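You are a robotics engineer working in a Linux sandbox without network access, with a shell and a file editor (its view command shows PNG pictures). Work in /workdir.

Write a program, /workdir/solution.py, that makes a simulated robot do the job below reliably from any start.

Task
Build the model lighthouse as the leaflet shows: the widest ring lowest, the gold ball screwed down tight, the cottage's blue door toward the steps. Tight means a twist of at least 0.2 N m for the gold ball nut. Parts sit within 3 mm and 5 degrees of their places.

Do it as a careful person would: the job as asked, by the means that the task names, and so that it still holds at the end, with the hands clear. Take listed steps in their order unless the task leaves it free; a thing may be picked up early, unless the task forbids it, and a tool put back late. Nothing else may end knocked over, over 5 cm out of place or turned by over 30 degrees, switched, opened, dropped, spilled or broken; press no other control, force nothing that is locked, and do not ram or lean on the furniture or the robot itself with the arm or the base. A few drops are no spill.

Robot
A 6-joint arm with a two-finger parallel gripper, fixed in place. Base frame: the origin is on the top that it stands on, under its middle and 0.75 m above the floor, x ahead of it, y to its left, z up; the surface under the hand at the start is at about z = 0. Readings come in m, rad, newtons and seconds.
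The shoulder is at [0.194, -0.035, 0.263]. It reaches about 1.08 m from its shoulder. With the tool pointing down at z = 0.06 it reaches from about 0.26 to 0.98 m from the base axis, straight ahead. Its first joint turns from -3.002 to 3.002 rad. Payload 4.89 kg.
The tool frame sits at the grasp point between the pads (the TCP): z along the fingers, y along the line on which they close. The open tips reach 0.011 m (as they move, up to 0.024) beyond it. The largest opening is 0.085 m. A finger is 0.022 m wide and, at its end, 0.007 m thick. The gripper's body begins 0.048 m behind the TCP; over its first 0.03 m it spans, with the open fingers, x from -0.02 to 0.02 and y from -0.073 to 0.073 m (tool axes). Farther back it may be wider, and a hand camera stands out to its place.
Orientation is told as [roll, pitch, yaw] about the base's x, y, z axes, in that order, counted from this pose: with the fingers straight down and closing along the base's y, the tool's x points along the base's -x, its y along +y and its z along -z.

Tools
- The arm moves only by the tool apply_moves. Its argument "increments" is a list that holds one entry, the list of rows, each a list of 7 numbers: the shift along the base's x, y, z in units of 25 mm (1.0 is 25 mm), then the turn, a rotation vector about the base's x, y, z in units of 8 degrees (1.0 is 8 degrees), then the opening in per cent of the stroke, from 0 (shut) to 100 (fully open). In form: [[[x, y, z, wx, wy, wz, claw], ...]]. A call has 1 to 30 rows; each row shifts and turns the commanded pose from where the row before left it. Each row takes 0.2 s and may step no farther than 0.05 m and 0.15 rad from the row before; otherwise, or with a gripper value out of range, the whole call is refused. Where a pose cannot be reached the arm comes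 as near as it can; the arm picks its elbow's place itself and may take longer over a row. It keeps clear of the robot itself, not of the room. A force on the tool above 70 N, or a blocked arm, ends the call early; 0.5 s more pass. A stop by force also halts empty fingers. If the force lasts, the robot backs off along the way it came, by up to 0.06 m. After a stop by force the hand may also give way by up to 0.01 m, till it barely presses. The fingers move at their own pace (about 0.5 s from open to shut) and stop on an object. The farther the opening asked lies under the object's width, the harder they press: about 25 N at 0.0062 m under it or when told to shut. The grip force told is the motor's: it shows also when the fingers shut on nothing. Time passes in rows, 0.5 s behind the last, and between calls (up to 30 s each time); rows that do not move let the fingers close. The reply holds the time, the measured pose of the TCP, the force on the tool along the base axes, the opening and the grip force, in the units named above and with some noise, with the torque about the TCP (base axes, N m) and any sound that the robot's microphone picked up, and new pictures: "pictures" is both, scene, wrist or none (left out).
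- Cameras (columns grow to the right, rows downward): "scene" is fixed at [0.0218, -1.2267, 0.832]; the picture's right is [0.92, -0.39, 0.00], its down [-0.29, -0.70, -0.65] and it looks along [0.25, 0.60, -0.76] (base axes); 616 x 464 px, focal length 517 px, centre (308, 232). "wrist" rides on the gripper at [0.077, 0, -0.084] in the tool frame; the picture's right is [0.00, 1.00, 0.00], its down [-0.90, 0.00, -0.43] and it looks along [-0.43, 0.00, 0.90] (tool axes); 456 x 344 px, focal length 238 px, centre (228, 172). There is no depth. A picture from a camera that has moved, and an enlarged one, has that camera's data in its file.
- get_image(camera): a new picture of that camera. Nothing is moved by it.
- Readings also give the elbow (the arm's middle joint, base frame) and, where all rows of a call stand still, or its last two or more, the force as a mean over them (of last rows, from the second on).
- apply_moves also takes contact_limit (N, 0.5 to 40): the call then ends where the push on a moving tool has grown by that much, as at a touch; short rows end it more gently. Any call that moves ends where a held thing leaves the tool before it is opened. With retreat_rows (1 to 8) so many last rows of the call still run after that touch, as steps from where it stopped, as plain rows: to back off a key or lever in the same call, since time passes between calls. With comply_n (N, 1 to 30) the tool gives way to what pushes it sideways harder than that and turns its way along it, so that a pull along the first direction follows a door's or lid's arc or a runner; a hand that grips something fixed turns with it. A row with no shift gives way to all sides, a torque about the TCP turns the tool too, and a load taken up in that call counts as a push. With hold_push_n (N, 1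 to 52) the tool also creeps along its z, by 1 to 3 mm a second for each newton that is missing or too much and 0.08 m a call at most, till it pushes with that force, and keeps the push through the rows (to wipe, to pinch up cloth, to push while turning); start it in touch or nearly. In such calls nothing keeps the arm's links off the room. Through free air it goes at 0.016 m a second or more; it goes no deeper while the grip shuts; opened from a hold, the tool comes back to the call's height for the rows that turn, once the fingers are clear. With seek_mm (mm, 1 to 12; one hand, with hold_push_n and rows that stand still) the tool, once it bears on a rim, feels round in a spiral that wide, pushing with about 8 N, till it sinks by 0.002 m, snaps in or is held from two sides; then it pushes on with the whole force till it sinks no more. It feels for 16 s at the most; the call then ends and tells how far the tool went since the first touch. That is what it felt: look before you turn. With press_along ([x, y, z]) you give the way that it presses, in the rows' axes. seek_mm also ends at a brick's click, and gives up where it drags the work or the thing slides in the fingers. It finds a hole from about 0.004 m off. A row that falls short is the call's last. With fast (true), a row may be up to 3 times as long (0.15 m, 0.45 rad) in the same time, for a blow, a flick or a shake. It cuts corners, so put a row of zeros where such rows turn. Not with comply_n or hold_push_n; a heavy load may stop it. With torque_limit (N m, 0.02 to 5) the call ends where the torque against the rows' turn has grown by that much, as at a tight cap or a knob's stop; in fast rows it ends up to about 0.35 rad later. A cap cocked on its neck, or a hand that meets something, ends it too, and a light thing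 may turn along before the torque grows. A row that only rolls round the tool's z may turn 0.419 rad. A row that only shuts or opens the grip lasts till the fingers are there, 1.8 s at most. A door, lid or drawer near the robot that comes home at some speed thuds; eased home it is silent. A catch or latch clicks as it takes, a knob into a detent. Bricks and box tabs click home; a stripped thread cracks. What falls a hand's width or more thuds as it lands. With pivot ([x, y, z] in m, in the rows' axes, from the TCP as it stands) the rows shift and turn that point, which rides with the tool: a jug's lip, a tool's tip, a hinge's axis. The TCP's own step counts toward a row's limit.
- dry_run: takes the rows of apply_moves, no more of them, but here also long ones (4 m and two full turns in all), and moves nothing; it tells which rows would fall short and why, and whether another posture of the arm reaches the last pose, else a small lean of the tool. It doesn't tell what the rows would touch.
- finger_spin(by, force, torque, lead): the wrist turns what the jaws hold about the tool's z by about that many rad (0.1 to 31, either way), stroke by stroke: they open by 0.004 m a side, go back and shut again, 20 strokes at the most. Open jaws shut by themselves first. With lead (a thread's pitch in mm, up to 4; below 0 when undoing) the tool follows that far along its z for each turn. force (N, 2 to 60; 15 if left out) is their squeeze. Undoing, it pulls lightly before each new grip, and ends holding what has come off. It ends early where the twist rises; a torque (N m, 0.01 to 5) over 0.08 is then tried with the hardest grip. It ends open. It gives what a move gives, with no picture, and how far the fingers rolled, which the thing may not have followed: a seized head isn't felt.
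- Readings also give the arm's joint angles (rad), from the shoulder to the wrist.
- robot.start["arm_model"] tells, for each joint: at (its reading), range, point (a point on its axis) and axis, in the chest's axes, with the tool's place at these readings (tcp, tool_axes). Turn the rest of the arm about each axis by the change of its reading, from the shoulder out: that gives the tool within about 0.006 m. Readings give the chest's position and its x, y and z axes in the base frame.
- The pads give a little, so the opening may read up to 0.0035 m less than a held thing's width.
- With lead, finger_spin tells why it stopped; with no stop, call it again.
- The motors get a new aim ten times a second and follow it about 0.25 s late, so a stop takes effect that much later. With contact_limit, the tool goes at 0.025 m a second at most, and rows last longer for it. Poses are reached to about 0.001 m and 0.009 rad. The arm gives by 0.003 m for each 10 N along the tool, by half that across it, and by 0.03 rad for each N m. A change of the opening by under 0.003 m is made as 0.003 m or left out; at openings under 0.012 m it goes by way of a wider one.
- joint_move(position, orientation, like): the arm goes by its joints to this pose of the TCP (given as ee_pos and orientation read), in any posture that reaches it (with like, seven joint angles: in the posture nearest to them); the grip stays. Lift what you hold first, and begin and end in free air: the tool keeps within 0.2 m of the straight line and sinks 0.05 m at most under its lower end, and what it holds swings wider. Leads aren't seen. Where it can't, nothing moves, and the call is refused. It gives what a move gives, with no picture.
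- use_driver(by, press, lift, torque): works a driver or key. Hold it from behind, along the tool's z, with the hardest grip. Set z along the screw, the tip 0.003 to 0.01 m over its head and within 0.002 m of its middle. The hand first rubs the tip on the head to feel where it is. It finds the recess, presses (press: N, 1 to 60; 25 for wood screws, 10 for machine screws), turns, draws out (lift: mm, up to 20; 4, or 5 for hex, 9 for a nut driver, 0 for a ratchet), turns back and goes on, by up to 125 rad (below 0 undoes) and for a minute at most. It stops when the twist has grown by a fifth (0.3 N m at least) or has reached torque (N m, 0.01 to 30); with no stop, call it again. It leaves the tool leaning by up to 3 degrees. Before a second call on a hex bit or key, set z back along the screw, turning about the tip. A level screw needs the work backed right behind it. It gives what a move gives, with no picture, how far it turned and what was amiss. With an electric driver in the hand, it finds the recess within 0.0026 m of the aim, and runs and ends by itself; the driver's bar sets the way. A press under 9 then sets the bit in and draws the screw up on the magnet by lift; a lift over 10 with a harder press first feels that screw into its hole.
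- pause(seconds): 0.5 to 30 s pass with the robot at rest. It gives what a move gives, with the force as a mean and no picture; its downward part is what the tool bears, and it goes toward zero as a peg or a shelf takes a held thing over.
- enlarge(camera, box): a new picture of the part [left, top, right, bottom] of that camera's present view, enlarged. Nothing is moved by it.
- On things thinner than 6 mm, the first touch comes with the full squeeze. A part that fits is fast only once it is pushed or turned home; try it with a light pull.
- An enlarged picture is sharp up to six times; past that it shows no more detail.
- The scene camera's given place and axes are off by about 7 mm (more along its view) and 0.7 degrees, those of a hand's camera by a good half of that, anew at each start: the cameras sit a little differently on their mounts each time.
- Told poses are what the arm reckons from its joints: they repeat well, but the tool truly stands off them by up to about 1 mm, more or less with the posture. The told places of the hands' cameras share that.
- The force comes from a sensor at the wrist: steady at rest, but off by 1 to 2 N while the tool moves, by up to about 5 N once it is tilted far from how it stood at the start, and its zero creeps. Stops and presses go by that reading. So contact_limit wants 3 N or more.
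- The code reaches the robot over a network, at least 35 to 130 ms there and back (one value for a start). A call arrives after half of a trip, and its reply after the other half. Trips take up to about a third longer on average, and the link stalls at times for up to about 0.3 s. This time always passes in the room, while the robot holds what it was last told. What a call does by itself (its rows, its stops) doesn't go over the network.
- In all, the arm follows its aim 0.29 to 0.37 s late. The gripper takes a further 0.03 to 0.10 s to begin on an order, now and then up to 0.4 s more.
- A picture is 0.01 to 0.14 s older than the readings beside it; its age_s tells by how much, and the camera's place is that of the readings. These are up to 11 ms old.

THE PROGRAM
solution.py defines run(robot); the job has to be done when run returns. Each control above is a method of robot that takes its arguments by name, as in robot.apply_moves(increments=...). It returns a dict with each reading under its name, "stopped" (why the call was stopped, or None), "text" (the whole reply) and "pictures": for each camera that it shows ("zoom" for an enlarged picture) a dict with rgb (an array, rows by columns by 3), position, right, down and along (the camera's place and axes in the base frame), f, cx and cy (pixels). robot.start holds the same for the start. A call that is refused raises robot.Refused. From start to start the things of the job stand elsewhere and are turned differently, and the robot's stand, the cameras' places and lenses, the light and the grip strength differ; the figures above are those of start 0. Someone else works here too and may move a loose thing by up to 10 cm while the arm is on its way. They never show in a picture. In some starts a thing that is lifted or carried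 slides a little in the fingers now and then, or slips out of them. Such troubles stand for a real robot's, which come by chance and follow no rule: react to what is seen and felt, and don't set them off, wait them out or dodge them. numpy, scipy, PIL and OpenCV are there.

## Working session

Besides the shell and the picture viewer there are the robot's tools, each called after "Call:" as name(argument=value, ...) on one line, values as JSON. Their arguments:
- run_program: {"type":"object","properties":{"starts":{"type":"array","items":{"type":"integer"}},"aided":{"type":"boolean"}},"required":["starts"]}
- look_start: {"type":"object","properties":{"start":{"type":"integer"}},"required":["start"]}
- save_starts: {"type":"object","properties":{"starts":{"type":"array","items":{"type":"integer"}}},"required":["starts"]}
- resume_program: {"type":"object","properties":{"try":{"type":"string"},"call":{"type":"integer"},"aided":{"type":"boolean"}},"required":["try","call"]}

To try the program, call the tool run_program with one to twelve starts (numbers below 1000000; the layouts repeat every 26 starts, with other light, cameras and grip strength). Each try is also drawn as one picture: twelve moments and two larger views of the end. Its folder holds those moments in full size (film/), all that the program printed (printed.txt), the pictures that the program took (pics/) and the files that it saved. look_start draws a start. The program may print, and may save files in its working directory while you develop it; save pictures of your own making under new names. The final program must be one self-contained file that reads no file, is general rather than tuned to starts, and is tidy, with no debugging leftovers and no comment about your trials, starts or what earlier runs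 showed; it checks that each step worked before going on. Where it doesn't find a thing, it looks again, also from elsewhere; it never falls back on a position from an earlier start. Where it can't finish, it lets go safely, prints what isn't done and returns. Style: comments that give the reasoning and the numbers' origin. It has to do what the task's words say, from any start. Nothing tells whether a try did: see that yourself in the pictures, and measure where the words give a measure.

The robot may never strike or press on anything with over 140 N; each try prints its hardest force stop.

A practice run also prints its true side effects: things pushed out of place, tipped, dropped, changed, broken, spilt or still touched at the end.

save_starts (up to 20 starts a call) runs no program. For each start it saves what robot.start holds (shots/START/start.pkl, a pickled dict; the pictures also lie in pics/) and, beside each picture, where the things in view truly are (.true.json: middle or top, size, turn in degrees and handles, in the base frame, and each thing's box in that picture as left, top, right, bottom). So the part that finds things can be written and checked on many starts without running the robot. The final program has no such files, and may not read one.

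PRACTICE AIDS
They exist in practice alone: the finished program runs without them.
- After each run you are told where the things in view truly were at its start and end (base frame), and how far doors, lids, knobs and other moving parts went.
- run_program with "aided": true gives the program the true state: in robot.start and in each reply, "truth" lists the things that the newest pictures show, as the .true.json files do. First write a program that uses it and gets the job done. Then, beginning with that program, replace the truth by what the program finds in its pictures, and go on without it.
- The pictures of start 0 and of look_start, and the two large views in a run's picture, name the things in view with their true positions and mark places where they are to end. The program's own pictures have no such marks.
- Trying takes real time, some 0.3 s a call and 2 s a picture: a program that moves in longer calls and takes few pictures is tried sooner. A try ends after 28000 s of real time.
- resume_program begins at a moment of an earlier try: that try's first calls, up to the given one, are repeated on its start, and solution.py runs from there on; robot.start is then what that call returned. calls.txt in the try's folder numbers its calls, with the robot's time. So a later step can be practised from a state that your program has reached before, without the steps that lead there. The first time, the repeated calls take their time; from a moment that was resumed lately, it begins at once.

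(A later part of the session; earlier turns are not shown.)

Call:
run_program(starts=[104,105,107,116,124,125], aided=true)

```text
start 104: the program ran to its end; ended at 2967 s after 1452 calls; force stops 0; side effects: none; picture: runs/018_start104/film.png
truly, at the start (base frame, m): grey model rock middle [0.221, -0.579, 0.112], turned -135.0 degrees; widest white tower ring middle [0.381, -0.253, 0.019], turned 5.0 degrees; wide red tower ring middle [0.129, -0.361, 0.021], turned 100.0 degrees; middle white tower ring middle [0.389, -0.364, 0.019], turned 175.0 degrees; narrow red tower ring middle [0.241, -0.274, 0.021], turned -83.0 degrees; narrowest white tower ring middle [0.156, -0.283, 0.021], turned -83.0 degrees; gallery middle [0.251, -0.361, 0.016], turned -83.0 degrees; yellow lens middle [0.156, -0.891, 0.02], turned 176.0 degrees; lantern glass middle [0.169, -0.934, 0.024], turned -83.0 degrees; round red roof middle [0.21, -0.845, 0.019], turned -136.0 degrees; white cottage middle [0.332, -0.826, 0.023], turned 7.0 degrees; cottage roof middle [0.336, -0.893, 0.025], turned 130.0 degrees; gold ball nut middle [0.127, -0.811, 0.02], turned -145.0 degrees
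truly, at the end (base frame, m): grey model rock middle [0.224, -0.573, 0.112], turned -137.0 degrees; widest white tower ring middle [0.269, -0.555, 0.037], turned -35.0 degrees; yellow lens middle [0.156, -0.891, 0.02], turned 176.0 degrees; lantern glass middle [0.169, -0.934, 0.024], turned -83.0 degrees; round red roof middle [0.21, -0.845, 0.019], turned -136.0 degrees; white cottage middle [0.2, -0.619, 0.039], turned -137.0 degrees; cottage roof middle [0.2, -0.619, 0.065], turned -138.0 degrees; gold ball nut middle [0.127, -0.811, 0.02], turned -145.0 degrees; lighthouse leaflet middle [0.52, -0.835, 0.133], turned -90.0 degrees; lighthouse parts board middle [0.253, -0.883, 0.004], turned -83.0 degrees
truly, parts that move: mosquito heater switch turns from -7 (shut) to 7 (open) degrees: -7 at the start, -7 to -7 on the way, -7 at the end; desk fan speed dial turns from 0 (shut) to 120 (open) degrees: 0 at the start, 0 to 0 on the way, 0 at the end; desk fan vanes turns from 0 (shut) to 180 (open) degrees: 0 at the start, 0 to 0 on the way, 0 at the end
Trouble with the cottage: no grip can reach it.
Trouble with the narrowest white ring: the narrowest white ring cannot be made out.
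Trouble with the narrowest white ring: the narrowest white ring cannot be made out.
Trouble with the narrowest white ring: the narrowest white ring cannot be made out.
Trouble with the narrowest white ring: the narrowest white ring cannot be made out.
Trouble with the narrowest white ring: no grip can reach it.
Trouble with the narrowest white ring: the narrowest white ring cannot be made out.
Trouble with the narrowest white ring: no grip can reach it.
Trouble with the narrowest white ring: no grip can reach it.
Stopped: the narrowest white ring could not be fitted. Not fitted: narrowest white ring, gallery, lens, lantern glass, round roof, gold ball nut
END call 1452 t 2967.3

start 105: the program ran to its end; ended at 1424 s after 663 calls; force stops 0; side effects: none; picture: runs/018_start105/film.png
truly, at the start (base frame, m): grey model rock middle [0.099, -0.668, 0.112], turned -136.0 degrees; widest white tower ring middle [0.31, -0.246, 0.021], turned 117.0 degrees; wide red tower ring middle [0.072, -0.379, 0.021], turned -101.0 degrees; middle white tower ring middle [0.335, -0.351, 0.019], turned 86.0 degrees; narrow red tower ring middle [0.196, -0.282, 0.021], turned -89.0 degrees; narrowest white tower ring middle [0.081, -0.298, 0.021], turned -32.0 degrees; gallery middle [0.197, -0.37, 0.016], turned -89.0 degrees; yellow lens middle [0.221, -0.947, 0.02], turned 178.0 degrees; lantern glass middle [0.11, -0.95, 0.024], turned -90.0 degrees; round red roof middle [0.178, -0.858, 0.019], turned -180.0 degrees; white cottage middle [0.29, -0.834, 0.023], turned -160.0 degrees; cottage roof middle [0.298, -0.937, 0.025], turned -86.0 degrees; gold ball nut middle [0.003, -0.896, 0.013], turned -100.0 degrees; mosquito mat heater plug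 middle [0.588, -0.4, 0.15], turned -90.0 degrees; mosquito heater switch middle [0.41, -0.56, 0.025], turned to -7.0 degrees (shut -7.0, open 7.0); mosquito mat heater middle [0.458, -0.57, 0.028], turned -90.0 degrees
truly, at the end (base frame, m): grey model rock middle [0.128, -0.655, 0.112], turned -131.0 degrees; widest white tower ring middle [0.17, -0.633, 0.037], turned 150.0 degrees; wide red tower ring middle [0.17, -0.633, 0.063], turned -52.0 degrees; middle white tower ring middle [0.169, -0.633, 0.089], turned 55.0 degrees; narrow red tower ring middle [0.169, -0.633, 0.115], turned -78.0 degrees; gallery middle [0.17, -0.633, 0.162], turned -66.0 degrees; yellow lens middle [0.17, -0.633, 0.175], turned -143.0 degrees; lantern glass middle [0.171, -0.633, 0.175], turned -58.0 degrees; round red roof middle [0.17, -0.633, 0.201], turned -166.0 degrees; white cottage middle [0.109, -0.704, 0.039], turned -131.0 degrees; cottage roof middle [0.109, -0.704, 0.065], turned 49.0 degrees; gold ball nut middle [0.17, -0.633, 0.223], turned -148.0 degrees; mosquito heater switch middle [0.41, -0.56, 0.025], turned to -7.0 degrees (shut -7.0, open 7.0); lighthouse leaflet middle [0.47, -0.835, 0.133], turned -90.0 degrees; mosquito mat heater middle [0.458, -0.57, 0.028], turned -90.0 degrees; lighthouse parts board middle [0.2, -0.91, 0.004], turned -90.0 degrees
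truly, parts that move: mosquito heater switch turns from -7 (shut) to 7 (open) degrees: -7 at the start, -7 to -7 on the way, -7 at the end; desk fan vanes turns from 0 (shut) to 180 (open) degrees: 0 at the start, 0 to 0 on the way, 0 at the end
Trouble with the lantern glass: it did not go down onto its seat.
Trouble with the lantern glass: the rock's plinth and rod are not where they seemed to be.
Trouble with the gold ball nut: it did not go down onto its seat.
The lighthouse is built.
END call 663 t 1424.2

start 107: the program ran to its end; ended at 4455 s after 2200 calls; force stops 0; side effects: none; picture: runs/018_start107/film.png
truly, at the start (base frame, m): grey model rock middle [0.185, -0.619, 0.112], turned -98.0 degrees; widest white tower ring middle [0.391, -0.222, 0.019], turned 72.0 degrees; wide red tower ring middle [0.173, -0.325, 0.021], turned 94.0 degrees; middle white tower ring middle [0.343, -0.351, 0.021], turned -97.0 degrees; narrow red tower ring middle [0.241, -0.235, 0.021], turned 113.0 degrees; narrowest white tower ring middle [0.146, -0.232, 0.021], turned 69.0 degrees; gallery middle [0.248, -0.311, 0.016], turned -93.0 degrees; yellow lens middle [0.15, -0.75, 0.009], turned 180.0 degrees; lantern glass middle [0.144, -0.825, 0.024], turned 159.0 degrees; round red roof middle [0.221, -0.835, 0.019], turned 165.0 degrees; white cottage middle [0.35, -0.787, 0.023], turned -138.0 degrees; cottage roof middle [0.335, -0.902, 0.025], turned 0.0 degrees; gold ball nut middle [0.269, -0.909, 0.02], turned -143.0 degrees; mosquito heater switch middle [0.46, -0.51, 0.025], turned to -7.0 degrees (shut -7.0, open 7.0); mosquito mat heater middle [0.508, -0.52, 0.028], turned -90.0 degrees; mosquito mat heater plug middle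 [0.638, -0.35, 0.15], turned -90.0 degrees
truly, at the end (base frame, m): grey model rock middle [0.185, -0.619, 0.112], turned -98.0 degrees; widest white tower ring middle [0.209, -0.577, 0.037], turned 21.0 degrees; wide red tower ring middle [0.209, -0.577, 0.063], turned 112.0 degrees; lantern glass middle [0.144, -0.825, 0.024], turned 159.0 degrees; white cottage middle [0.195, -0.67, 0.039], turned -98.0 degrees; cottage roof middle [0.195, -0.669, 0.065], turned 82.0 degrees; gold ball nut middle [0.269, -0.909, 0.02], turned -143.0 degrees; lighthouse leaflet middle [0.52, -0.785, 0.133], turned -90.0 degrees; lighthouse parts board middle [0.25, -0.86, 0.004], turned -90.0 degrees
truly, parts that move: mosquito heater switch turns from -7 (shut) to 7 (open) degrees: -7 at the start, -7 to -7 on the way, -7 at the end; desk fan speed dial turns from 0 (shut) to 120 (open) degrees: 0 at the start, 0 to 0 on the way, 0 at the end; desk fan vanes turns from 0 (shut) to 180 (open) degrees: 0 at the start, 0 to 0 on the way, 0 at the end
Trouble with the cottage: no grip can reach it.
Trouble with the lens: not to be found: lens.
Trouble with the lens: not to be found: lens.
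Trouble with the lens: not to be found: lens.
Trouble with the lens: not to be found: lens.
Trouble with the lens: not to be found: lens.
Trouble with the lens: not to be found: lens.
Trouble with the lens: not to be found: lens.
Trouble with the lens: not to be found: lens.
Stopped: the lens could not be fitted. Not fitted: lens, lantern glass, round roof, gold ball nut
END call 2200 t 4454.5

start 116: the program ran to its end; ended at 2555 s after 1272 calls; force stops 0; side effects: none; picture: runs/018_start116/film.png
truly, at the start (base frame, m): grey model rock middle [0.094, -0.641, 0.112], turned 134.0 degrees; widest white tower ring middle [0.32, -0.258, 0.021], turned -91.0 degrees; wide red tower ring middle [0.058, -0.352, 0.018], turned -21.0 degrees; middle white tower ring middle [0.341, -0.356, 0.019], turned -140.0 degrees; narrow red tower ring middle [0.2, -0.292, 0.021], turned 3.0 degrees; narrowest white tower ring middle [0.066, -0.273, 0.02], turned -7.0 degrees; gallery middle [0.164, -0.379, 0.016], turned 145.0 degrees; yellow lens middle [0.358, -0.846, 0.009], turned 94.0 degrees; lantern glass middle [0.131, -0.923, 0.024], turned -6.0 degrees; round red roof middle [0.082, -0.83, 0.019], turned -19.0 degrees; white cottage middle [0.285, -0.863, 0.023], turned 0.0 degrees; cottage roof middle [0.285, -0.952, 0.025], turned 0.0 degrees; gold ball nut middle [0.211, -0.89, 0.02], turned -73.0 degrees; desk fan plug middle [0.588, -0.17, 0.15], turned -90.0 degrees; mosquito mat heater plug middle [0.588, -0.4, 0.15], turned -90.0 degrees; desk fan vanes middle [0.345, 0.01, 0.265], turned to 0.0 degrees (shut 0.0, open 180.0)
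truly, at the end (base frame, m): grey model rock middle [0.1, -0.645, 0.112], turned 133.0 degrees; widest white tower ring middle [0.117, -0.689, 0.037], turned -18.0 degrees; wide red tower ring middle [0.117, -0.689, 0.063], turned 50.0 degrees; middle white tower ring middle [0.117, -0.689, 0.089], turned -171.0 degrees; gallery middle [0.117, -0.689, 0.162], turned 138.0 degrees; yellow lens middle [0.117, -0.689, 0.175], turned -119.0 degrees; lantern glass middle [0.118, -0.69, 0.175], turned 18.0 degrees; round red roof middle [0.117, -0.689, 0.201], turned -47.0 degrees; cottage roof middle [0.053, -0.621, 0.065], turned -47.0 degrees; gold ball nut middle [0.117, -0.689, 0.223], turned -87.0 degrees; lighthouse parts board middle [0.2, -0.91, 0.004], turned -90.0 degrees
truly, parts that move: desk fan vanes turns from 0 (shut) to 180 (open) degrees: 0 at the start, 0 to 0 on the way, 0 at the end; mosquito heater switch turns from -7 (shut) to 7 (open) degrees: -7 at the start, -7 to -7 on the way, -7 at the end; desk fan speed dial turns from 0 (shut) to 120 (open) degrees: 0 at the start, 0 to 0 on the way, 0 at the end
Trouble with the lens: not to be found: lens.
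Trouble with the lens: not to be found: lens.
Trouble with the lens: not to be found: lens.
Trouble with the lantern glass: the fingers met something on their way down.
The lighthouse is built.
END call 1272 t 2554.7

start 124: the program ran to its end; ended at 1138 s after 654 calls; force stops 0; side effects: none; picture: runs/018_start124/film.png
truly, at the start (base frame, m): grey model rock middle [0.576, -0.282, 0.112], turned 1.0 degrees; widest white tower ring middle [0.493, 0.11, 0.021], turned 20.0 degrees; wide red tower ring middle [0.396, -0.145, 0.021], turned 13.0 degrees; middle white tower ring middle [0.591, 0.016, 0.021], turned -135.0 degrees; narrow red tower ring middle [0.426, -0.001, 0.021], turned -45.0 degrees; narrowest white tower ring middle [0.365, -0.061, 0.021], turned -45.0 degrees; gallery middle [0.486, -0.106, 0.016], turned 165.0 degrees; yellow lens middle [0.967, -0.326, 0.009], turned -35.0 degrees; lantern glass middle [0.785, -0.559, 0.021], turned -50.0 degrees; round red roof middle [0.733, -0.455, 0.019], turned 152.0 degrees; white cottage middle [0.895, -0.304, 0.023], turned -13.0 degrees; cottage roof middle [0.94, -0.395, 0.025], turned 46.0 degrees; gold ball nut middle [0.836, -0.339, 0.02], turned -22.0 degrees; lighthouse ring board middle [0.457, -0.032, 0.004], turned -45.0 degrees
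truly, at the end (base frame, m): grey model rock middle [0.576, -0.282, 0.112], turned 1.0 degrees; widest white tower ring middle [0.531, -0.266, 0.037], turned -31.0 degrees; wide red tower ring middle [0.531, -0.266, 0.063], turned 54.0 degrees; middle white tower ring middle [0.531, -0.266, 0.089], turned -167.0 degrees; narrow red tower ring middle [0.531, -0.266, 0.115], turned -71.0 degrees; gallery middle [0.531, -0.266, 0.162], turned 153.0 degrees; yellow lens middle [0.531, -0.266, 0.175], turned 147.0 degrees; lantern glass middle [0.53, -0.265, 0.175], turned 11.0 degrees; round red roof middle [0.743, -0.459, 0.019], turned 146.0 degrees; white cottage middle [0.624, -0.264, 0.039], turned 2.0 degrees; cottage roof middle [0.624, -0.264, 0.065], turned 2.0 degrees; gold ball nut middle [0.836, -0.339, 0.02], turned -22.0 degrees; lighthouse parts board middle [0.851, -0.427, 0.004], turned -44.0 degrees; lighthouse leaflet middle [0.999, -0.185, 0.133], turned -44.0 degrees; mosquito heater switch middle [0.757, -0.035, 0.025], turned to -7.0 degrees (shut -7.0, open 7.0); mosquito mat heater middle [0.797, -0.009, 0.028], turned -45.0 degrees
truly, parts that move: mosquito heater switch turns from -7 (shut) to 7 (open) degrees: -7 at the start, -7 to -7 on the way, -7 at the end; desk fan speed dial turns from 0 (shut) to 120 (open) degrees: 0 at the start, 0 to 0 on the way, 0 at the end; desk fan vanes turns from 0 (shut) to 180 (open) degrees: 0 at the start, 0 to 0 on the way, 0 at the end
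Trouble with the wide red ring: it has been moved.
Trouble with the wide red ring: it slipped out of the fingers.
Trouble with the narrow red ring: it has been moved.
Trouble with the narrow red ring: it has been moved.
Trouble with the narrow red ring: it has been moved.
Trouble with the narrow red ring: it has been moved.
Trouble with the narrow red ring: it has been moved.
Trouble with the narrow red ring: it has been moved.
Trouble with the gallery: it has been moved.
Trouble with the round roof: the fingers missed it.
Trouble with the round roof: the fingers missed it.
Trouble with the round roof: the fingers missed it.
Trouble with the round roof: the fingers missed it.
Trouble with the round roof: the fingers missed it.
Trouble with the round roof: the fingers missed it.
Trouble with the round roof: the fingers missed it.
Trouble with the round roof: the fingers missed it.
Trouble with the round roof: it has been moved.
Stopped: the round roof could not be fitted. Not fitted: round roof, gold ball nut
END call 654 t 1138.3

start 125: the program ran to its end; ended at 4100 s after 1714 calls; force stops 0; side effects: none; picture: runs/018_start125/film.png
truly, at the start (base frame, m): grey model rock middle [0.258, -0.607, 0.112], turned 177.0 degrees; widest white tower ring middle [0.385, -0.276, 0.021], turned -90.0 degrees; wide red tower ring middle [0.192, -0.361, 0.021], turned -144.0 degrees; middle white tower ring middle [0.404, -0.353, 0.021], turned 179.0 degrees; narrow red tower ring middle [0.3, -0.276, 0.021], turned -90.0 degrees; narrowest white tower ring middle [0.215, -0.276, 0.021], turned -90.0 degrees; gallery middle [0.3, -0.364, 0.016], turned -90.0 degrees; yellow lens middle [0.363, -0.886, 0.02], turned 106.0 degrees;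 lantern glass middle [0.256, -0.951, 0.024], turned 22.0 degrees; round red roof middle [0.273, -0.865, 0.019], turned 106.0 degrees; white cottage middle [0.392, -0.813, 0.022], turned -157.0 degrees; cottage roof middle [0.443, -0.92, 0.021], turned 85.0 degrees; gold ball nut middle [0.174, -0.883, 0.02], turned 128.0 degrees; desk fan vanes middle [0.445, 0.01, 0.265], turned to 0.0 degrees (shut 0.0, open 180.0); lighthouse ring board middle [0.3, -0.32, 0.004], turned -90.0 degrees; desk fan middle [0.485, 0.021, 0.2], turned -75.0 degrees
truly, at the end (base frame, m): grey model rock middle [0.258, -0.607, 0.112], turned 177.0 degrees; wide red tower ring middle [0.192, -0.361, 0.021], turned -144.0 degrees; middle white tower ring middle [0.404, -0.353, 0.021], turned 179.0 degrees; narrowest white tower ring middle [0.215, -0.276, 0.021], turned -90.0 degrees; gallery middle [0.3, -0.364, 0.016], turned -90.0 degrees; yellow lens middle [0.363, -0.886, 0.02], turned 106.0 degrees; lantern glass middle [0.256, -0.951, 0.024], turned 22.0 degrees; round red roof middle [0.273, -0.865, 0.019], turned 106.0 degrees; white cottage middle [0.208, -0.622, 0.039], turned 178.0 degrees; cottage roof middle [0.443, -0.92, 0.021], turned 85.0 degrees; gold ball nut middle [0.174, -0.883, 0.02], turned 128.0 degrees; lighthouse parts board middle [0.3, -0.91, 0.004], turned -90.0 degrees; lighthouse leaflet middle [0.57, -0.835, 0.133], turned -90.0 degrees; mosquito heater switch middle [0.51, -0.56, 0.025], turned to -7.0 degrees (shut -7.0, open 7.0); mosquito mat heater middle [0.558, -0.57, 0.028], turned -90.0 degrees
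truly, parts that move: desk fan vanes turns from 0 (shut) to 180 (open) degrees: 0 at the start, 0 to 0 on the way, 0 at the end; mosquito heater switch turns from -7 (shut) to 7 (open) degrees: -7 at the start, -7 to -7 on the way, -7 at the end; desk fan speed dial turns from 0 (shut) to 120 (open) degrees: 0 at the start, 0 to 0 on the way, 0 at the end
Trouble with the cottage roof: no grip can reach it.
Trouble with the cottage roof: the cottage roof cannot be made out.
Trouble with the cottage roof: no grip can reach it.
Trouble with the cottage roof: the cottage roof cannot be made out.
Trouble with the cottage roof: the cottage roof cannot be made out.
Trouble with the cottage roof: the cottage roof cannot be made out.
Trouble with the cottage roof: no grip can reach it.
Trouble with the cottage roof: no grip can reach it.
Trouble with the cottage roof: no grip can reach it.
Stopped: the cottage roof could not be fitted. Not fitted: cottage roof, widest white ring, wide red ring, middle white ring, narrow red ring, narrowest white ring, gallery, lens, lantern glass, round roof, gold ball nut
END call 1714 t 4100.2
```

```bash
cd /workdir; ls -la runs/018_*/log.pkl; grep -v "spot\|scan\|  hold" runs/018_start105/notes.txt | cut -c1-175
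```

```text
-rw-r--r-- 1 agent agent  68433734 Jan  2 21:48 runs/018_start104/log.pkl
-rw-r--r-- 1 agent agent  25840757 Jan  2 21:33 runs/018_start105/log.pkl
-rw-r--r-- 1 agent agent 153127895 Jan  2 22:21 runs/018_start107/log.pkl
-rw-r--r-- 1 agent agent  54496167 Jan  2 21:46 runs/018_start116/log.pkl
-rw-r--r-- 1 agent agent  26178654 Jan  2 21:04 runs/018_start124/log.pkl
-rw-r--r-- 1 agent agent  98991274 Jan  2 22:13 runs/018_start125/log.pkl
calibrated 0.87 [-3.2, -1.8, -10.0, 4.5, -1.0, -2.2] [142.8, -650.5, 2.3] -135.86
== cottage call 57 t 125.3
inspect cottage 0.85 [288.5, -833.6, 25.8] tilt 0.35 [0.5, -0.4, 0.5]
door 0.35592115
   vs truth [-1.5, 0.4, 2.8] tilt 0
plan cottage 0.9 [74.2, -716.2, 26.3] lean 0 tip [0.0, 0.0, 4.0] flaw 0.00 cost 0.04 open 12
  before 0.87 1.0 [0.5, -1.3, 0.3] 0.06
  shut 52.0 52.0 26.8 [-0.1, -0.1, 1.6] [0.2, 0.1, 0.4]
  first 0.8 [0.0, -1.0, -0.2] depth -0.2 [ 0.1  0.2 -0.4]
  sight 0.94 1.0 [0.5, 0.2, 1.3] 0.06 [-0.5, 0.1, -0.2]
  down True left -0.8 [0.2, 0.1] [0.3, 0.0, 1.0] 52.0
  seated 0.86 0.83 [0.2, 2.6, -1.3] 0.29
== cottage roof call 89 t 184.2
   #92 TRUTH moved yellow lens [0.221, -0.947, 0.02] -> [0.167, -0.92, 0.02] yaw 178.0 179.0 tilt 0
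inspect cottage roof 0.89 [297.7, -935.5, 27.2] tilt 0.0 [-0.7, -0.4, 0.6]
   vs truth [-0.3, 1.5, 2.2] tilt 0
plan cottage roof 0.9 [75.1, -713.3, 51.6] lean 15 tip [0.2, 0.0, 5.4] flaw 0.13 cost 0.31 open 12
  before 0.88 1.0 [-1.1, 1.2, 0.7] 0.05
  shut 43.9 44.0 27.4 [0.2, 1.2, 1.0] [0.5, -0.2, 0.5]
  first 0.79 [-2.4, -1.2, 0.5] depth 1.9 [ 0.  -0.1 -0.6]
  sight 0.85 0.94 [0.6, -2.6, -0.7] 0.22 [-0.3, -0.2, -0.3]
  down True left 3.1 [-0.6, -1.0] [0.7, -0.3, 2.7] 43.9
  seek  left 1.7 [-0.2, -1.8] [-0.1, 3.1, 8.7] 43.9
  down True left 1.6 [-0.3, -2.2] [0.7, 0.0, 2.2] 43.9
  seated 0.79 1.0 [2.0, 4.4, -0.5] 0.27
== widest white ring call 125 t 262.1
inspect widest white ring 0.82 [308.5, -246.9, 23.3] tilt 0.0 [0.3, -0.3, 0.8]
   vs truth [-1.5, -0.9, 2.3] tilt 0
plan widest white ring 0.9 [145.1, -648.2, 26.9] lean -50 tip [-4.0, 0.0, 14.6] flaw 0.44 cost 0.03 open 12
  before 0.87 0.85 [1.6, -1.5, -0.6] 0.32
  shut 56.1 59.1 18.2 [0.8, -1.6, 2.0] [0.7, -0.3, 0.1]
  first 0.89 [-0.0, -0.7, 0.5] depth 0.4 [ 0.3 -0.5  0.3]
  sight 0.27 1.0 [-0.1, 3.3, 0.1] 0.0 [-0.0, 0.0, 0.0]
  sight 0.91 1.0 [-1.5, -4.6, -1.7] 0.0 [0.0, -0.0, -0.3]
  down True left 183.8 [0.8, -0.5] [0.9, -1.7, -0.8] 56.4
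  seek  left 121.3 [2.8, -1.2] [0.3, -1.0, -0.6] 56.4
  down True left 1.3 [2.8, -1.1] [0.1, -1.5, 1.2] 56.4
  seated 0.8 0.96 [-1.1, 4.1, 1.5] 0.42
== wide red ring call 161 t 345.4
inspect wide red ring 0.84 [71.8, -379.1, 23.1] tilt 0.0 [-0.1, -1.2, 0.3]
   vs truth [-0.2, -0.1, 2.1] tilt 0
plan wide red ring 0.9 [145.3, -648.8, 51.1] lean 35 tip [1.7, 0.0, 9.6] flaw 0.31 cost 0.20 open 12
  before 0.84 1.0 [0.8, 1.2, 0.4] 0.39
  shut 52.7 54.5 24.5 [0.3, 0.8, -1.7] [-0.4, 0.1, -0.0]
  first 0.8 [-0.2, -0.8, -0.0] depth 0.1 [ 0.1 -0.1 -0.1]
  sight 0.72 1.0 [-0.9, -2.3, 0.2] 0.0 [1.1, 0.2, -0.2]
  down True left 124.1 [0.5, 0.1] [1.4, 5.4, -3.7] 52.7
  seek  left 77.3 [0.5, 0.1] [4.0, 4.4, 0.3] 52.4
  down True left 1.8 [0.7, -0.1] [0.6, 1.8, -0.5] 52.4
  seated 0.67 0.96 [0.6, 0.9, 1.2] 0.64
== middle white ring call 197 t 410.1
inspect middle white ring 0.79 [334.1, -352.6, 22.0] tilt 15.14 [0.7, 0.2, 0.2]
   vs truth [-0.9, -1.6, 3.0] tilt 15
plan middle white ring 0.9 [145.8, -650.4, 77.3] lean 35 tip [1.7, 0.0, 9.6] flaw 0.31 cost 0.08 open 12
  before 0.85 1.0 [0.6, 2.2, 0.3] 0.14
  shut 47.6 49.9 24.3 [1.1, 1.7, -0.8] [-0.2, 0.0, 0.3]
  first 0.82 [0.2, -0.7, -0.1] depth -0.2 [ 0.   0.4 -0. ]
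  sight 0.73 1.0 [-0.4, -1.8, 0.3] 0.0 [1.1, 0.1, -0.2]
  down True left 134.4 [0.1, 0.7] [0.8, 2.2, -1.2] 47.3
  seek  left 58.7 [0.1, 1.7] [0.9, 2.2, -1.8] 47.3
  down True left 1.2 [-0.2, 1.7] [1.0, 1.7, -1.1] 47.3
  seated 0.78 0.95 [0.2, 0.1, 1.1] 0.4
== narrow red ring call 233 t 473.7
inspect narrow red ring 0.85 [194.9, -282.1, 23.1] tilt 1.0 [-0.2, -1.2, -0.6]
   vs truth [-1.1, -0.1, 2.1] tilt 0
plan narrow red ring 0.9 [145.4, -650.3, 103.6] lean -25 tip [-0.7, 0.0, 10.5] flaw 0.22 cost 0.02 open 12
  before 0.81 0.83 [-0.2, -2.0, -0.2] 0.17
  shut 43.2 45.3 24.8 [1.1, -0.5, 1.7] [0.0, -0.6, 0.6]
  first 0.77 [0.5, -0.4, 0.0] depth -0.3 [0.6 0.2 0.3]
  sight 0.85 1.0 [-0.1, -3.1, -0.0] 0.0 [0.8, 0.3, 0.4]
  down True left 0.0 [0.2, 0.1] [1.4, -0.9, 2.8] 42.8
  seated 0.75 0.95 [0.8, 2.8, 0.2] 0.94
== narrowest white ring call 264 t 529.1
inspect narrowest white ring 0.85 [80.2, -298.0, 23.2] tilt 0.0 [-0.2, -1.2, 0.5]
   vs truth [-0.8, 0.0, 2.2] tilt 0
plan narrowest white ring 0.9 [146.3, -650.5, 129.6] lean -25 tip [-0.7, 0.0, 8.5] flaw 0.22 cost 0.09 open 12
  before 0.78 0.82 [-0.4, -1.9, 0.7] 0.31
  shut 38.4 40.7 24.0 [1.0, -0.7, 1.4] [0.3, -0.8, 0.2]
  first 0.8 [-0.2, -1.0, 0.8] depth 0.7 [0.2 0.2 0.1]
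  sight 0.83 1.0 [-1.1, -2.9, -0.1] 0.0 [0.8, 0.2, 0.4]
  down True left 1.4 [0.3, -0.3] [1.0, -1.3, 2.8] 38.4
  seated 0.79 0.95 [2.0, 4.0, 1.0] 0.54
== gallery call 293 t 579.1
inspect gallery 0.53 [196.9, -370.4, 17.8] tilt 0.0 [-0.7, -0.4, 0.8]
   vs truth [-0.1, -0.4, 1.8] tilt 0
plan gallery 0.9 [147.4, -649.8, 155.4] lean 15 tip [0.2, 0.0, 5.4] flaw 1.03 cost 0.05 open 12
  before 0.69 1.0 [-0.6, -0.0, 1.0] 0.11
  shut 57.1 57.0 26.5 [1.2, 0.6, 0.6] [-0.1, 0.2, -0.2]
  first 0.66 [0.0, -0.8, -0.1] depth -0.1 [-0.  -0.2  0. ]
  sight 0.82 1.0 [-1.8, -2.5, 0.8] 0.0 [0.5, 0.1, -0.1]
  down True left 0.8 [0.0, -0.7] [1.1, 0.9, 0.2] 57.1
  seated 0.59 0.96 [0.0, 1.9, 0.5] 0.2
== lens call 324 t 633.1
inspect lens 0.8 [167.9, -918.8, 22.9] tilt 0.0 [-1.4, 0.3, 1.0]
   vs truth [0.9, 1.1, 2.9] tilt 0
plan lens 0.9 [145.7, -651.1, 164.3] lean 15 tip [5.0, 0.0, 12.7] flaw 1.07 cost 0.03 open 12
  before 0.9 1.0 [-1.7, -0.5, 0.9] 0.1
  shut 19.7 20.4 26.6 [0.8, 0.3, -0.2] [0.5, -0.0, 0.4]
  first 0.81 [0.6, -0.8, -0.5] depth -0.7 [-0.  -0.1  0. ]
  sight 0.78 1.0 [-0.1, -0.9, 0.8] 0.0 [0.1, 0.2, -0.4]
  down True left 1.4 [-0.1, 0.1] [0.8, 0.9, 0.9] 19.7
  seated 0.7 0.7 [1.5, 1.6, 1.2] 0.33
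== lantern glass call 360 t 688.0
inspect lantern glass 0.65 [111.2, -948.5, 26.4] tilt 0.0 [-1.1, -0.2, -0.0]
   vs truth [1.2, 1.5, 2.4] tilt 0
plan lantern glass 0.9 [147.0, -650.3, 161.0] lean 15 tip [0.2, 0.0, 17.4] flaw 0.33 cost 0.03 open 12
  before 0.41 1.0 [-0.1, -0.5, -0.4] 0.06
  shut 37.1 37.8 25.9 [0.5, 0.5, 0.0] [-0.2, -0.5, 0.1]
  first 0.34 [-2.4, 0.1, 2.8] depth 3.7 [ 1.1 -2.4 -0.3]
  sight 0.77 1.0 [-1.3, -1.6, 0.1] 0.0 [0.1, 0.1, -0.3]
  down True left 9.6 [0.3, -0.3] [0.5, 0.4, 0.2] 36.7
  seek it sank and bears again, or is held from two sides; the commanded pose i left 4.4 [-0.3, 3.6] [1.9, 1.0, 0.3] 36.7
  down True left 4.0 [-0.1, 2.7] [0.1, 1.5, 0.8] 36.7
   #396 TRUTH moved grey model rock [0.103, -0.669, 0.112] -> [0.108, -0.668, 0.112] yaw -138.0 -138.0 tilt 0
  seek  left 4.7 [6.8, 7.4] [-1.5, 0.3, 5.1] 36.7
  down True left 4.8 [6.8, 7.1] [-0.1, 1.6, 0.9] 36.7
   #401 TRUTH moved grey model rock [0.108, -0.668, 0.112] -> [0.114, -0.666, 0.112] yaw -138.0 -134.0 tilt 0
  seek  left 6.0 [11.6, 11.8] [-1.7, 1.9, 4.0] 36.7
  down True left 6.0 [11.6, 11.8] [0.5, 0.8, 0.9] 36.7
   #406 TRUTH moved grey model rock [0.114, -0.666, 0.112] -> [0.118, -0.663, 0.112] yaw -134.0 -135.0 tilt 0
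  seek  left 5.5 [13.3, 16.0] [0.1, -7.2, 4.0] 36.7
MISHAP call 408 it did not go down onto its seat
  set down [0.5, 1.2, 7.3] [0.3, 1.4, -0.2]
inspect lantern glass 0.65 [247.2, -510.0, 21.3] tilt 0.38 [-0.7, -1.0, 1.1]
   vs truth [0.2, 1.0, 5.3] tilt 0
plan lantern glass 0.9 [145.7, -651.9, 161.1] lean 0 tip [0.0, 0.0, 16.0] flaw 0.00 cost 0.00 open 12
  before 0.7 1.0 [-0.5, -0.3, 0.2] 0.07
  shut 37.7 37.8 26.6 [0.5, 0.2, 1.0] [0.4, -0.0, -0.0]
  first 0.73 [-0.2, -0.7, 0.7] depth 0.6 [-0.7 -0.2  0. ]
  sight 0.12 1.0 [2.0, 0.5, -0.6] 0.0 [-0.1, 0.7, -0.3]
  sight 0.27 1.0 [2.0, 4.6, -2.0] 0.0 [-0.4, -1.6, -0.7]
calibrated 0.09 [-1.6, -4.4, -8.8, -0.9, -3.9, -2.2] [161.6, -643.5, 3.1] -111.2
MISHAP call 460 the rock's plinth and rod are not where they seemed to be
  set down [-0.2, 0.1, 3.5] [0.8, -0.1, 1.2]
inspect lantern glass 0.69 [320.6, -519.5, 17.7] tilt 0.0 [1.2, 0.6, 0.8]
   vs truth [-1.4, 0.5, 1.7] tilt 0
plan lantern glass 0.9 [163.1, -644.9, 160.6] lean 0 tip [0.0, 0.0, 16.0] flaw 0.00 cost 0.00 open 12
  before 0.7 1.0 [1.4, 1.6, 1.9] 0.28
  shut 38.1 37.8 28.1 [0.6, 0.6, 0.4] [0.2, 0.4, 0.4]
  first 0.68 [0.4, 0.3, 0.9] depth 0.5 [ 0.3 -0.4  0. ]
  sight 0.77 1.0 [-2.1, 2.2, -1.1] 0.0 [-0.0, 0.2, -0.1]
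  down True left 2.6 [-0.1, -0.2] [0.4, 0.1, 1.1] 38.1
   #496 TRUTH moved grey model rock [0.118, -0.663, 0.112] -> [0.123, -0.658, 0.112] yaw -134.0 -135.0 tilt 0
  seek  left 1.9 [7.1, 5.4] [-3.8, -0.5, 7.2] 37.7
  down True left 1.4 [7.0, 5.2] [0.4, 0.1, 0.7] 37.7
  seated 0.56 0.68 [1.6, 0.4, 1.6] 0.2
== round roof call 506 t 975.9
inspect round roof 0.85 [178.4, -857.6, 19.2] tilt 0.0 [-0.3, -0.6, -0.3]
   vs truth [0.4, 0.4, 0.2] tilt 0
plan round roof 0.9 [169.5, -637.2, 191.5] lean 0 tip [0.0, 0.0, 2.0] flaw 0.30 cost 0.73 open 12
  before 0.86 1.0 [-0.2, 0.1, 0.7] 0.26
  shut 47.6 48.0 26.4 [1.1, 0.4, 0.5] [0.4, -0.2, -0.0]
  first 0.83 [0.6, 0.6, -0.5] depth -0.7 [-0.3 -0.5 -0. ]
  sight 0.84 1.0 [-3.2, -1.7, -1.7] 0.0 [1.0, 0.1, -0.5]
  down True left 1.2 [-0.1, -0.4] [0.9, 0.4, 0.2] 47.3
  seated 0.75 0.96 [-0.1, 0.2, 1.7] 1.22
== gold ball nut call 537 t 1022.5
inspect gold ball nut 0.64 [4.2, -895.3, 14.2] tilt 60.0 [-1.0, -1.2, 0.6]
   vs truth [1.2, 0.7, 1.2] tilt 85
plan gold ball nut 0.9 [166.1, -639.1, 210.8] lean 0 tip [-5.0, 0.0, 3.0] flaw 0.30 cost 1.20 open 12
  before 0.66 1.0 [-0.6, 0.1, 1.2] 0.04
  shut 25.2 26.0 30.3 [-0.4, 0.2, -4.0] [0.1, -0.2, 0.1]
  first 0.4 [-3.6, 0.5, 7.1] depth 7.8 [-1.8 -0.2 -0. ]
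  sight 0.91 0.72 [0.2, 0.5, 0.3] 0.0 [0.5, 0.1, 0.1]
  down True left 6.2 [-0.1, -0.8] [1.0, -0.1, 0.8] 25.5
   #566 TRUTH moved grey model rock [0.123, -0.658, 0.112] -> [0.127, -0.656, 0.112] yaw -135.0 -132.0 tilt 0
  seek  left 3.8 [-2.3, -5.0] [-4.1, -4.8, 5.5] 25.5
  down False left -3.8 [-1.5, -6.0] [-0.4, -5.1, 5.8] 25.5
MISHAP call 569 it did not go down onto its seat
  set down [0.8, 0.1, 2.2] [-0.6, -0.3, -3.6]
inspect gold ball nut 0.66 [2.4, -895.6, 14.5] tilt 116.0 [-0.4, -0.9, 1.0]
   vs truth [0.4, 0.4, 1.5] tilt 116
restage gold ball nut 0.9 [13.1, -498.7, 12.6] lean 65 tip [6.7, 0.0, 5.9] flaw 0.57 cost 0.53 open 12
  before 0.68 1.0 [0.2, -0.5, 1.4] 0.25
  shut 25.2 26.0 26.5 [-0.2, 0.2, -2.5] [0.6, 0.3, 0.2]
  first 0.67 [1.2, 0.2, -1.5] depth -1.9 [-0.  -0.6  0. ]
  set down [-0.1, -0.1, 1.8] [0.3, -1.2, 0.9]
inspect gold ball nut 0.67 [26.3, -498.0, 14.3] tilt 84.28 [-0.8, -0.5, 0.8]
   vs truth [1.3, -0.1, 1.3] tilt 85
restage gold ball nut 0.9 [322.2, -517.3, 0.0] lean -65 tip [-6.7, 0.0, 13.9] flaw 0.57 cost 0.49 open 12
  before 0.82 1.0 [-0.5, -1.9, -0.5] 0.09
  shut 25.5 26.0 25.4 [0.7, -0.5, 0.4] [0.0, -0.2, -0.2]
  first 0.81 [-0.5, 0.1, 0.9] depth 1.0 [-0.1  0.3 -0.2]
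  set down [-0.2, -0.7, 1.5] [3.2, 1.3, 3.6]
inspect gold ball nut 0.72 [322.0, -517.5, 12.9] tilt 0.0 [0.8, -0.2, -0.5]
   vs truth [-1.0, 0.5, 0.9] tilt 0
plan gold ball nut 0.9 [166.4, -638.6, 211.1] lean 0 tip [0.0, 0.0, 3.0] flaw 0.00 cost 0.00 open 12
  before 0.9 1.0 [1.0, 0.6, 0.3] 0.05
  shut 25.5 26.0 26.6 [1.2, -0.1, 0.5] [-0.0, 0.1, 0.3]
  first 0.72 [0.7, 0.6, -0.2] depth -0.6 [ 0. -1.  0.]
  sight 0.17 0.72 [-1.2, 2.4, 0.0] 0.0 [0.5, -0.6, -0.2]
  sight 0.88 0.72 [3.1, 5.4, 0.2] 0.0 [0.4, 0.3, 0.3]
  down True left 0.7 [0.4, 0.1] [1.1, -0.4, 0.4] 25.5
  spin [0.4, -0.2, 4.4] ['fingers rolled: 18.326', 'strokes: 7'] 1319.2
  spin [0.8, -0.9, 0.7] ['fingers rolled: 15.708', 'strokes: 6'] 1380.1
  spin [0.9, -0.7, 0.0] ['strokes: 4', 'stopped: the twist at the wrist rose to the torque asked for'] 1415.5
  seated 0.79 1.0 [1.0, 1.4, 2.0] 1.59
```

```bash
cd /workdir && head -c 6000 runs/018_start104/notes.txt | cut -c1-170; echo ......; grep -n "== narrowest" -A45 runs/018_start104/notes.txt | cut -c1-170
```

```text
calibrated 0.81 [0.2, -1.1, -11.3, -1.7, -2.8, 4.5] [265.2, -559.2, -1.0] -135.65
  spot [201.4, -843.0] [('wide red ring', 0.43), ('narrow red ring', 0.75), ('round roof', 0.98)]
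  spot [320.3, -841.6] [('cottage', 0.93), ('middle white ring', 0.39), ('lantern glass', 0.45)]
  spot [157.9, -893.8] [('lens', 0.9)]
  spot [123.2, -1046.0] [('widest white ring', 0.39), ('middle white ring', 0.39), ('narrowest white ring', 0.39), ('lantern glass', 0.3)]
  spot [353.7, -903.9] [('cottage roof', 0.81)]
  spot [157.9, -943.1] [('narrowest white ring', 0.42), ('lantern glass', 0.55)]
  spot [134.8, -818.4] [('gold ball nut', 0.92)]
  spot [55.0, -1059.0] []
  scan [261.6, -877.3] 594 7
  spot [240.0, -274.5] [('narrow red ring', 0.9), ('round roof', 0.59)]
  spot [157.4, -281.8] [('narrowest white ring', 0.92)]
  spot [248.7, -361.5] [('gallery', 0.87)]
  spot [147.3, -363.0] [('wide red ring', 0.93)]
  spot [399.5, -365.9] [('middle white ring', 0.79)]
  spot [132.8, -181.8] []
  scan [250.2, -329.2] 444 11
  spot [389.4, -250.7] [('widest white ring', 0.79)]
  spot [105.3, -191.3] []
  scan [374.9, -242.2] 376 12
== cottage call 48 t 100.2
inspect cottage 0.92 [332.9, -825.6, 23.5] tilt 180.0 [0.1, -0.1, 0.9]
door -0.4435734
   vs truth [0.9, 0.4, 0.5] tilt 0
MISHAP call 53 no grip can reach it
inspect cottage 0.93 [332.8, -825.3, 23.3] tilt 0.0 [-0.0, 0.4, 0.5]
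door -0.45253718
   vs truth [0.8, 0.7, 0.3] tilt 0
plan cottage 0.9 [196.9, -625.1, 23.0] lean 0 tip [0.0, 0.0, 14.0] flaw 0.00 cost 0.01 open 12
  before 0.93 1.0 [-1.2, 0.7, 0.5] 0.21
  shut 52.0 52.0 26.0 [0.3, -0.3, 1.5] [0.5, 0.1, 0.4]
  first 0.81 [-0.2, -0.3, 0.1] depth 0.2 [ 0.1 -0.4  0.1]
  hold 0.77 [0.5, -0.3, 0.1] across 0.6 turned 0.2 opening 52.0
  sight 0.76 1.0 [1.5, -0.8, -4.1] 0.02 [-0.4, 0.1, -0.7]
  hold 0.73 [0.3, -0.3, -0.1] across 0.4 turned 0.1 opening 52.0
  hold 0.72 [0.8, 0.0, -0.2] across 0.5 turned 0.52 opening 52.0
  down True left 5.7 [0.5, -0.4] [0.2, -1.2, 1.9] 52.0
  hold 0.69 [0.1, -0.0, -0.6] across 0.2 turned 0.24 opening 52.0
  seek it sank and bears again, or is held from two sides; the commanded pose i left 5.6 [0.7, -1.1] [0.5, 0.2, 1.3] 52.0
  down True left 5.5 [0.7, -1.0] [-0.3, -0.5, 1.7] 52.0
  hold 0.71 [0.5, -0.0, -0.4] across 0.2 turned 0.29 opening 52.0
  seek it sank and bears again, or is held from two sides; the commanded pose i left 5.5 [0.9, 0.8] [-0.4, -1.9, 1.4] 52.0
  down True left 5.2 [0.9, 0.7] [0.2, -1.4, 1.4] 52.0
  hold 0.73 [0.2, -0.2, -0.8] across 0.4 turned 0.56 opening 52.0
  seek it sank and bears again, or is held from two sides; the commanded pose i left 4.9 [0.8, -0.0] [0.2, -0.2, 0.4] 52.0
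  down True left 4.7 [0.8, -0.0] [-0.1, -0.2, 1.4] 52.0
  seated 0.84 1.0 [-0.4, 1.5, 4.3] 0.45
inspect cottage 0.86 [197.1, -624.2, 39.4] tilt 0.0 [0.8, 0.2, 0.4]
door 0.30172282
   vs truth [-0.9, 0.8, 0.4] tilt 0
plan cottage 0.9 [199.1, -626.0, 18.9] lean 0 tip [0.0, 0.0, 4.0] flaw 0.00 cost 0.12 open 12
  before 0.83 0.92 [-0.4, -0.5, 0.4] 0.08
  shut 52.0 52.0 26.6 [0.5, -0.9, 2.0] [0.5, -0.4, 0.1]
  first 0.84 [0.2, -0.3, 0.1] depth -0.0 [0.4 0.2 0.3]
  hold 0.84 [-0.2, -0.3, -0.1] across 0.3 turned 0.2 opening 52.0
  sight 0.84 1.0 [-1.9, 1.6, 5.8] 0.14 [-0.1, -0.4, 0.8]
  hold 0.81 [-0.1, -0.1, -0.4] across 0.3 turned 0.33 opening 52.0
  hold 0.82 [-0.0, 0.0, 3.1] across 1.9 turned 0.41 opening 52.0
  hold 0.8 [-0.2, -0.1, -0.5] across 0.5 turned 0.08 opening 52.0
  down True left -0.3 [-0.3, 0.1] [0.5, -0.1, 1.9] 52.0
  seated 0.83 0.82 [1.9, -0.2, -1.3] 0.48
== cottage roof call 132 t 269.1
inspect cottage roof 0.89 [337.5, -892.7, 25.1] tilt 0.0 [0.1, -0.0, 0.7]
   vs truth [1.5, 0.3, 0.1] tilt 0
plan cottage roof 0.9 [198.7, -624.6, 48.7] lean 15 tip [0.2, 0.0, 5.4] flaw 0.13 cost 0.26 open 12
  before 0.85 1.0 [-2.4, 0.8, 0.1] 0.09
  shut 43.9 44.0 26.8 [-1.0, -0.8, 2.7] [-0.0, -0.2, 1.0]
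  first 0.77 [0.2, -0.5, -0.2] depth -0.2 [-0.1  0.1  0.1]
  hold 0.82 [-0.5, -0.3, 0.5] across 0.3 turned 0.28 opening 43.9
  sight 0.82 0.91 [-1.7, -1.5, -0.5] 0.41 [0.3, 0.7, -0.2]
  hold 0.71 [-0.6, 0.2, 1.8] across 0.8 turned 3.45 opening 43.9
  hold 0.74 [0.2, -0.2, -0.5] across 0.2 turned 0.17 opening 43.9
  down True left -0.3 [0.3, -0.1] [0.4, -0.7, 2.3] 43.9
  seated 0.73 0.97 [1.1, 1.6, -0.9] 0.41
== widest white ring call 163 t 322.6
inspect widest white ring 0.77 [380.9, -252.2, 20.0] tilt 11.75 [0.7, 0.5, 0.5]
   vs truth [-0.1, 0.8, 1.0] tilt 12
plan widest white ring 0.9 [267.5, -559.4, 24.2] lean 35 tip [1.7, 0.0, 9.6] flaw 0.31 cost 0.08 open 12
  before 0.83 1.0 [-1.1, 1.0, -0.7] 0.1
  shut 56.3 59.1 29.4 [-1.3, -2.2, 1.7] [-0.2, 0.0, -0.3]
  first 0.83 [0.0, -0.4, 0.2] depth 0.1 [-0.2 -0.1  0.2]
  hold 0.82 [0.2, -0.5, -0.0] across 0.6 turned 0.02 opening 56.3
  sight 0.79 1.0 [-2.0, -0.5, -2.1] 0.0 [1.8, -0.6, -0.7]
  hold 0.61 [0.0, -0.5, 0.1] across 0.5 turned 0.03 opening 56.3
  hold 0.66 [-0.3, -0.3, 0.4] across 0.3 turned 0.07 opening 56.3
  down True left 201.0 [-0.3, -0.0] [-2.3, -1.8, 1.8] 56.3
  hold 0.67 [-0.1, -0.3, 0.2] across 0.3 turned 0.22 opening 56.3
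  seek it sank and bears again, or is held from two sides; the commanded pose i left 186.9 [-0.3, 2.6] [-2.0, -2.2, 2.3] 56.3
  down True left 186.3 [-0.4, 2.7] [-1.3, -1.9, 0.8] 56.3
  hold 0.7 [-0.2, -0.6, -0.2] across 0.7 turned 0.2 opening 56.3
  seek  left 107.1 [-0.9, 2.6] [-1.2, -1.6, 1.3] 56.3
  down True left 2.2 [-0.8, 3.0] [-1.8, -0.9, 2.7] 56.3
  seated 0.76 0.96 [0.7, -0.5, 2.0] 0.59
== wide red ring call 204 t 398.3
inspect wide red ring 0.73 [129.4, -360.0, 21.1] tilt 0.0 [-0.6, -0.3, 1.0]
   vs truth [0.4, 1.0, 0.1] tilt 0
plan wide red ring 0.9 [265.4, -557.4, 48.1] lean 35 tip [1.7, 0.0, 9.6] flaw 0.31 cost 0.20 open 12
  before 0.82 1.0 [0.2, 0.2, -0.3] 0.25
  shut 52.4 54.5 29.2 [-1.1, -0.1, 1.5] [0.2, -0.0, -0.1]
  first 0.82 [-0.3, -0.5, -0.1] depth 0.1 [ 0.2 -0.5 -0.2]
  hold 0.83 [0.3, -0.2, -0.2] across 0.2 turned 0.14 opening 52.4
  sight 0.78 1.0 [0.3, -3.1, -0.8] 0.0 
......
148:== narrowest white ring call 322 t 607.7
149-inspect narrowest white ring 0.76 [157.0, -282.4, 21.3] tilt 0.0 [-0.7, -0.4, 1.1]
150-   vs truth [1.0, 0.6, 0.3] tilt 0
151-plan narrowest white ring 0.9 [263.6, -557.9, 124.3] lean -25 tip [-0.7, 0.0, 8.5] flaw 0.22 cost 0.01 open 12
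152-  before 0.81 0.82 [-1.2, -0.4, 1.2] 0.11
153-  shut 38.3 40.7 29.8 [0.1, -0.7, 1.8] [-0.2, -0.6, -0.1]
154-  first 0.75 [-0.0, -0.6, 0.7] depth 0.6 [0.1 0.4 0.1]
155-  hold 0.69 [-0.1, 0.0, 0.0] across 0.1 turned 0.45 opening 38.3
156-  sight 0.56 1.0 [0.1, 1.4, -3.5] 0.0 [1.2, -0.3, -0.1]
157-  hold 0.72 [0.9, -0.1, -1.2] across 0.1 turned 0.96 opening 38.3
158-  hold 0.67 [-0.0, 0.0, -0.2] across 0.1 turned 0.17 opening 38.3
159-  down True left 89.3 [-0.4, -0.2] [0.4, -0.6, 2.0] 38.3
160-  hold 0.63 [0.3, 0.0, -0.7] across 0.2 turned 0.47 opening 38.3
161-  seek  left 13.6 [-0.1, -0.7] [0.0, -0.4, 1.7] 38.3
162-  down True left 8.5 [-0.1, -1.1] [0.2, -0.7, 2.1] 38.3
163-  hold 0.63 [-0.8, 0.5, 1.5] across 0.5 turned 0.71 opening 38.3
164-  seek it sank and bears again, or is held from two sides; the commanded pose i left 8.2 [0.1, -0.5] [0.9, -0.5, 1.7] 38.3
165-  down True left 8.1 [0.4, -0.9] [1.0, -0.6, 2.5] 38.3
166-  hold 0.63 [0.4, 0.6, -0.5] across 0.6 turned 1.34 opening 38.3
167-   #358 TRUTH moved grey model rock [0.221, -0.576, 0.112] -> [0.224, -0.573, 0.112] yaw -136.0 -137.0 tilt 0
168-  seek  left 7.3 [4.8, 1.3] [-6.8, 1.3, 9.4] 38.3
169-  down True left 5.6 [4.8, 0.8] [-1.7, -1.4, 1.7] 38.9
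170-  seated 0.71 0.95 [0.7, 2.3, 7.5] 0.64
171-inspect narrowest white ring 0.36 [266.9, -555.0, 143.5] tilt 7.5 [-1.7, -1.1, 0.2]
172-  spot [441.2, -608.3] []
173-  scan [268.6, -555.7] 629 5
174-  spot [478.1, -545.7] [('narrowest white ring', 0.57)]
175-  spot [524.4, -596.4] []
176-  spot [523.0, -555.8] [('narrowest white ring', 0.57)]
177-  spot [465.0, -574.6] []
178-  spot [160.8, -390.7] []
179-  scan [376.9, -451.9] 553 6
180-  spot [476.2, -550.5] [('lantern glass', 0.59)]
181-inspect narrowest white ring 0.27 [527.8, -550.5, 22.7] tilt 102.26 [0.9, 0.8, 1.5]
182-  spot [484.3, -598.1] []
183-  spot [464.0, -545.9] []
184-  scan [410.8, -523.4] 638 5
185-  spot [529.0, -545.0] []
186-  scan [480.7, -560.2] 627 5
187-  scan [285.9, -573.8] 546 5
188-  scan [249.8, -608.4] 517 5
189-  spot [170.7, -930.4] [('narrowest white ring', 0.5), ('lantern glass', 0.64)]
190-  scan [300.2, -733.2] 452 5
191-  scan [200.2, -448.2] 356 5
192-  scan [364.1, -221.8] 295 5
193-  spot [176.1, -1046.9] []
```

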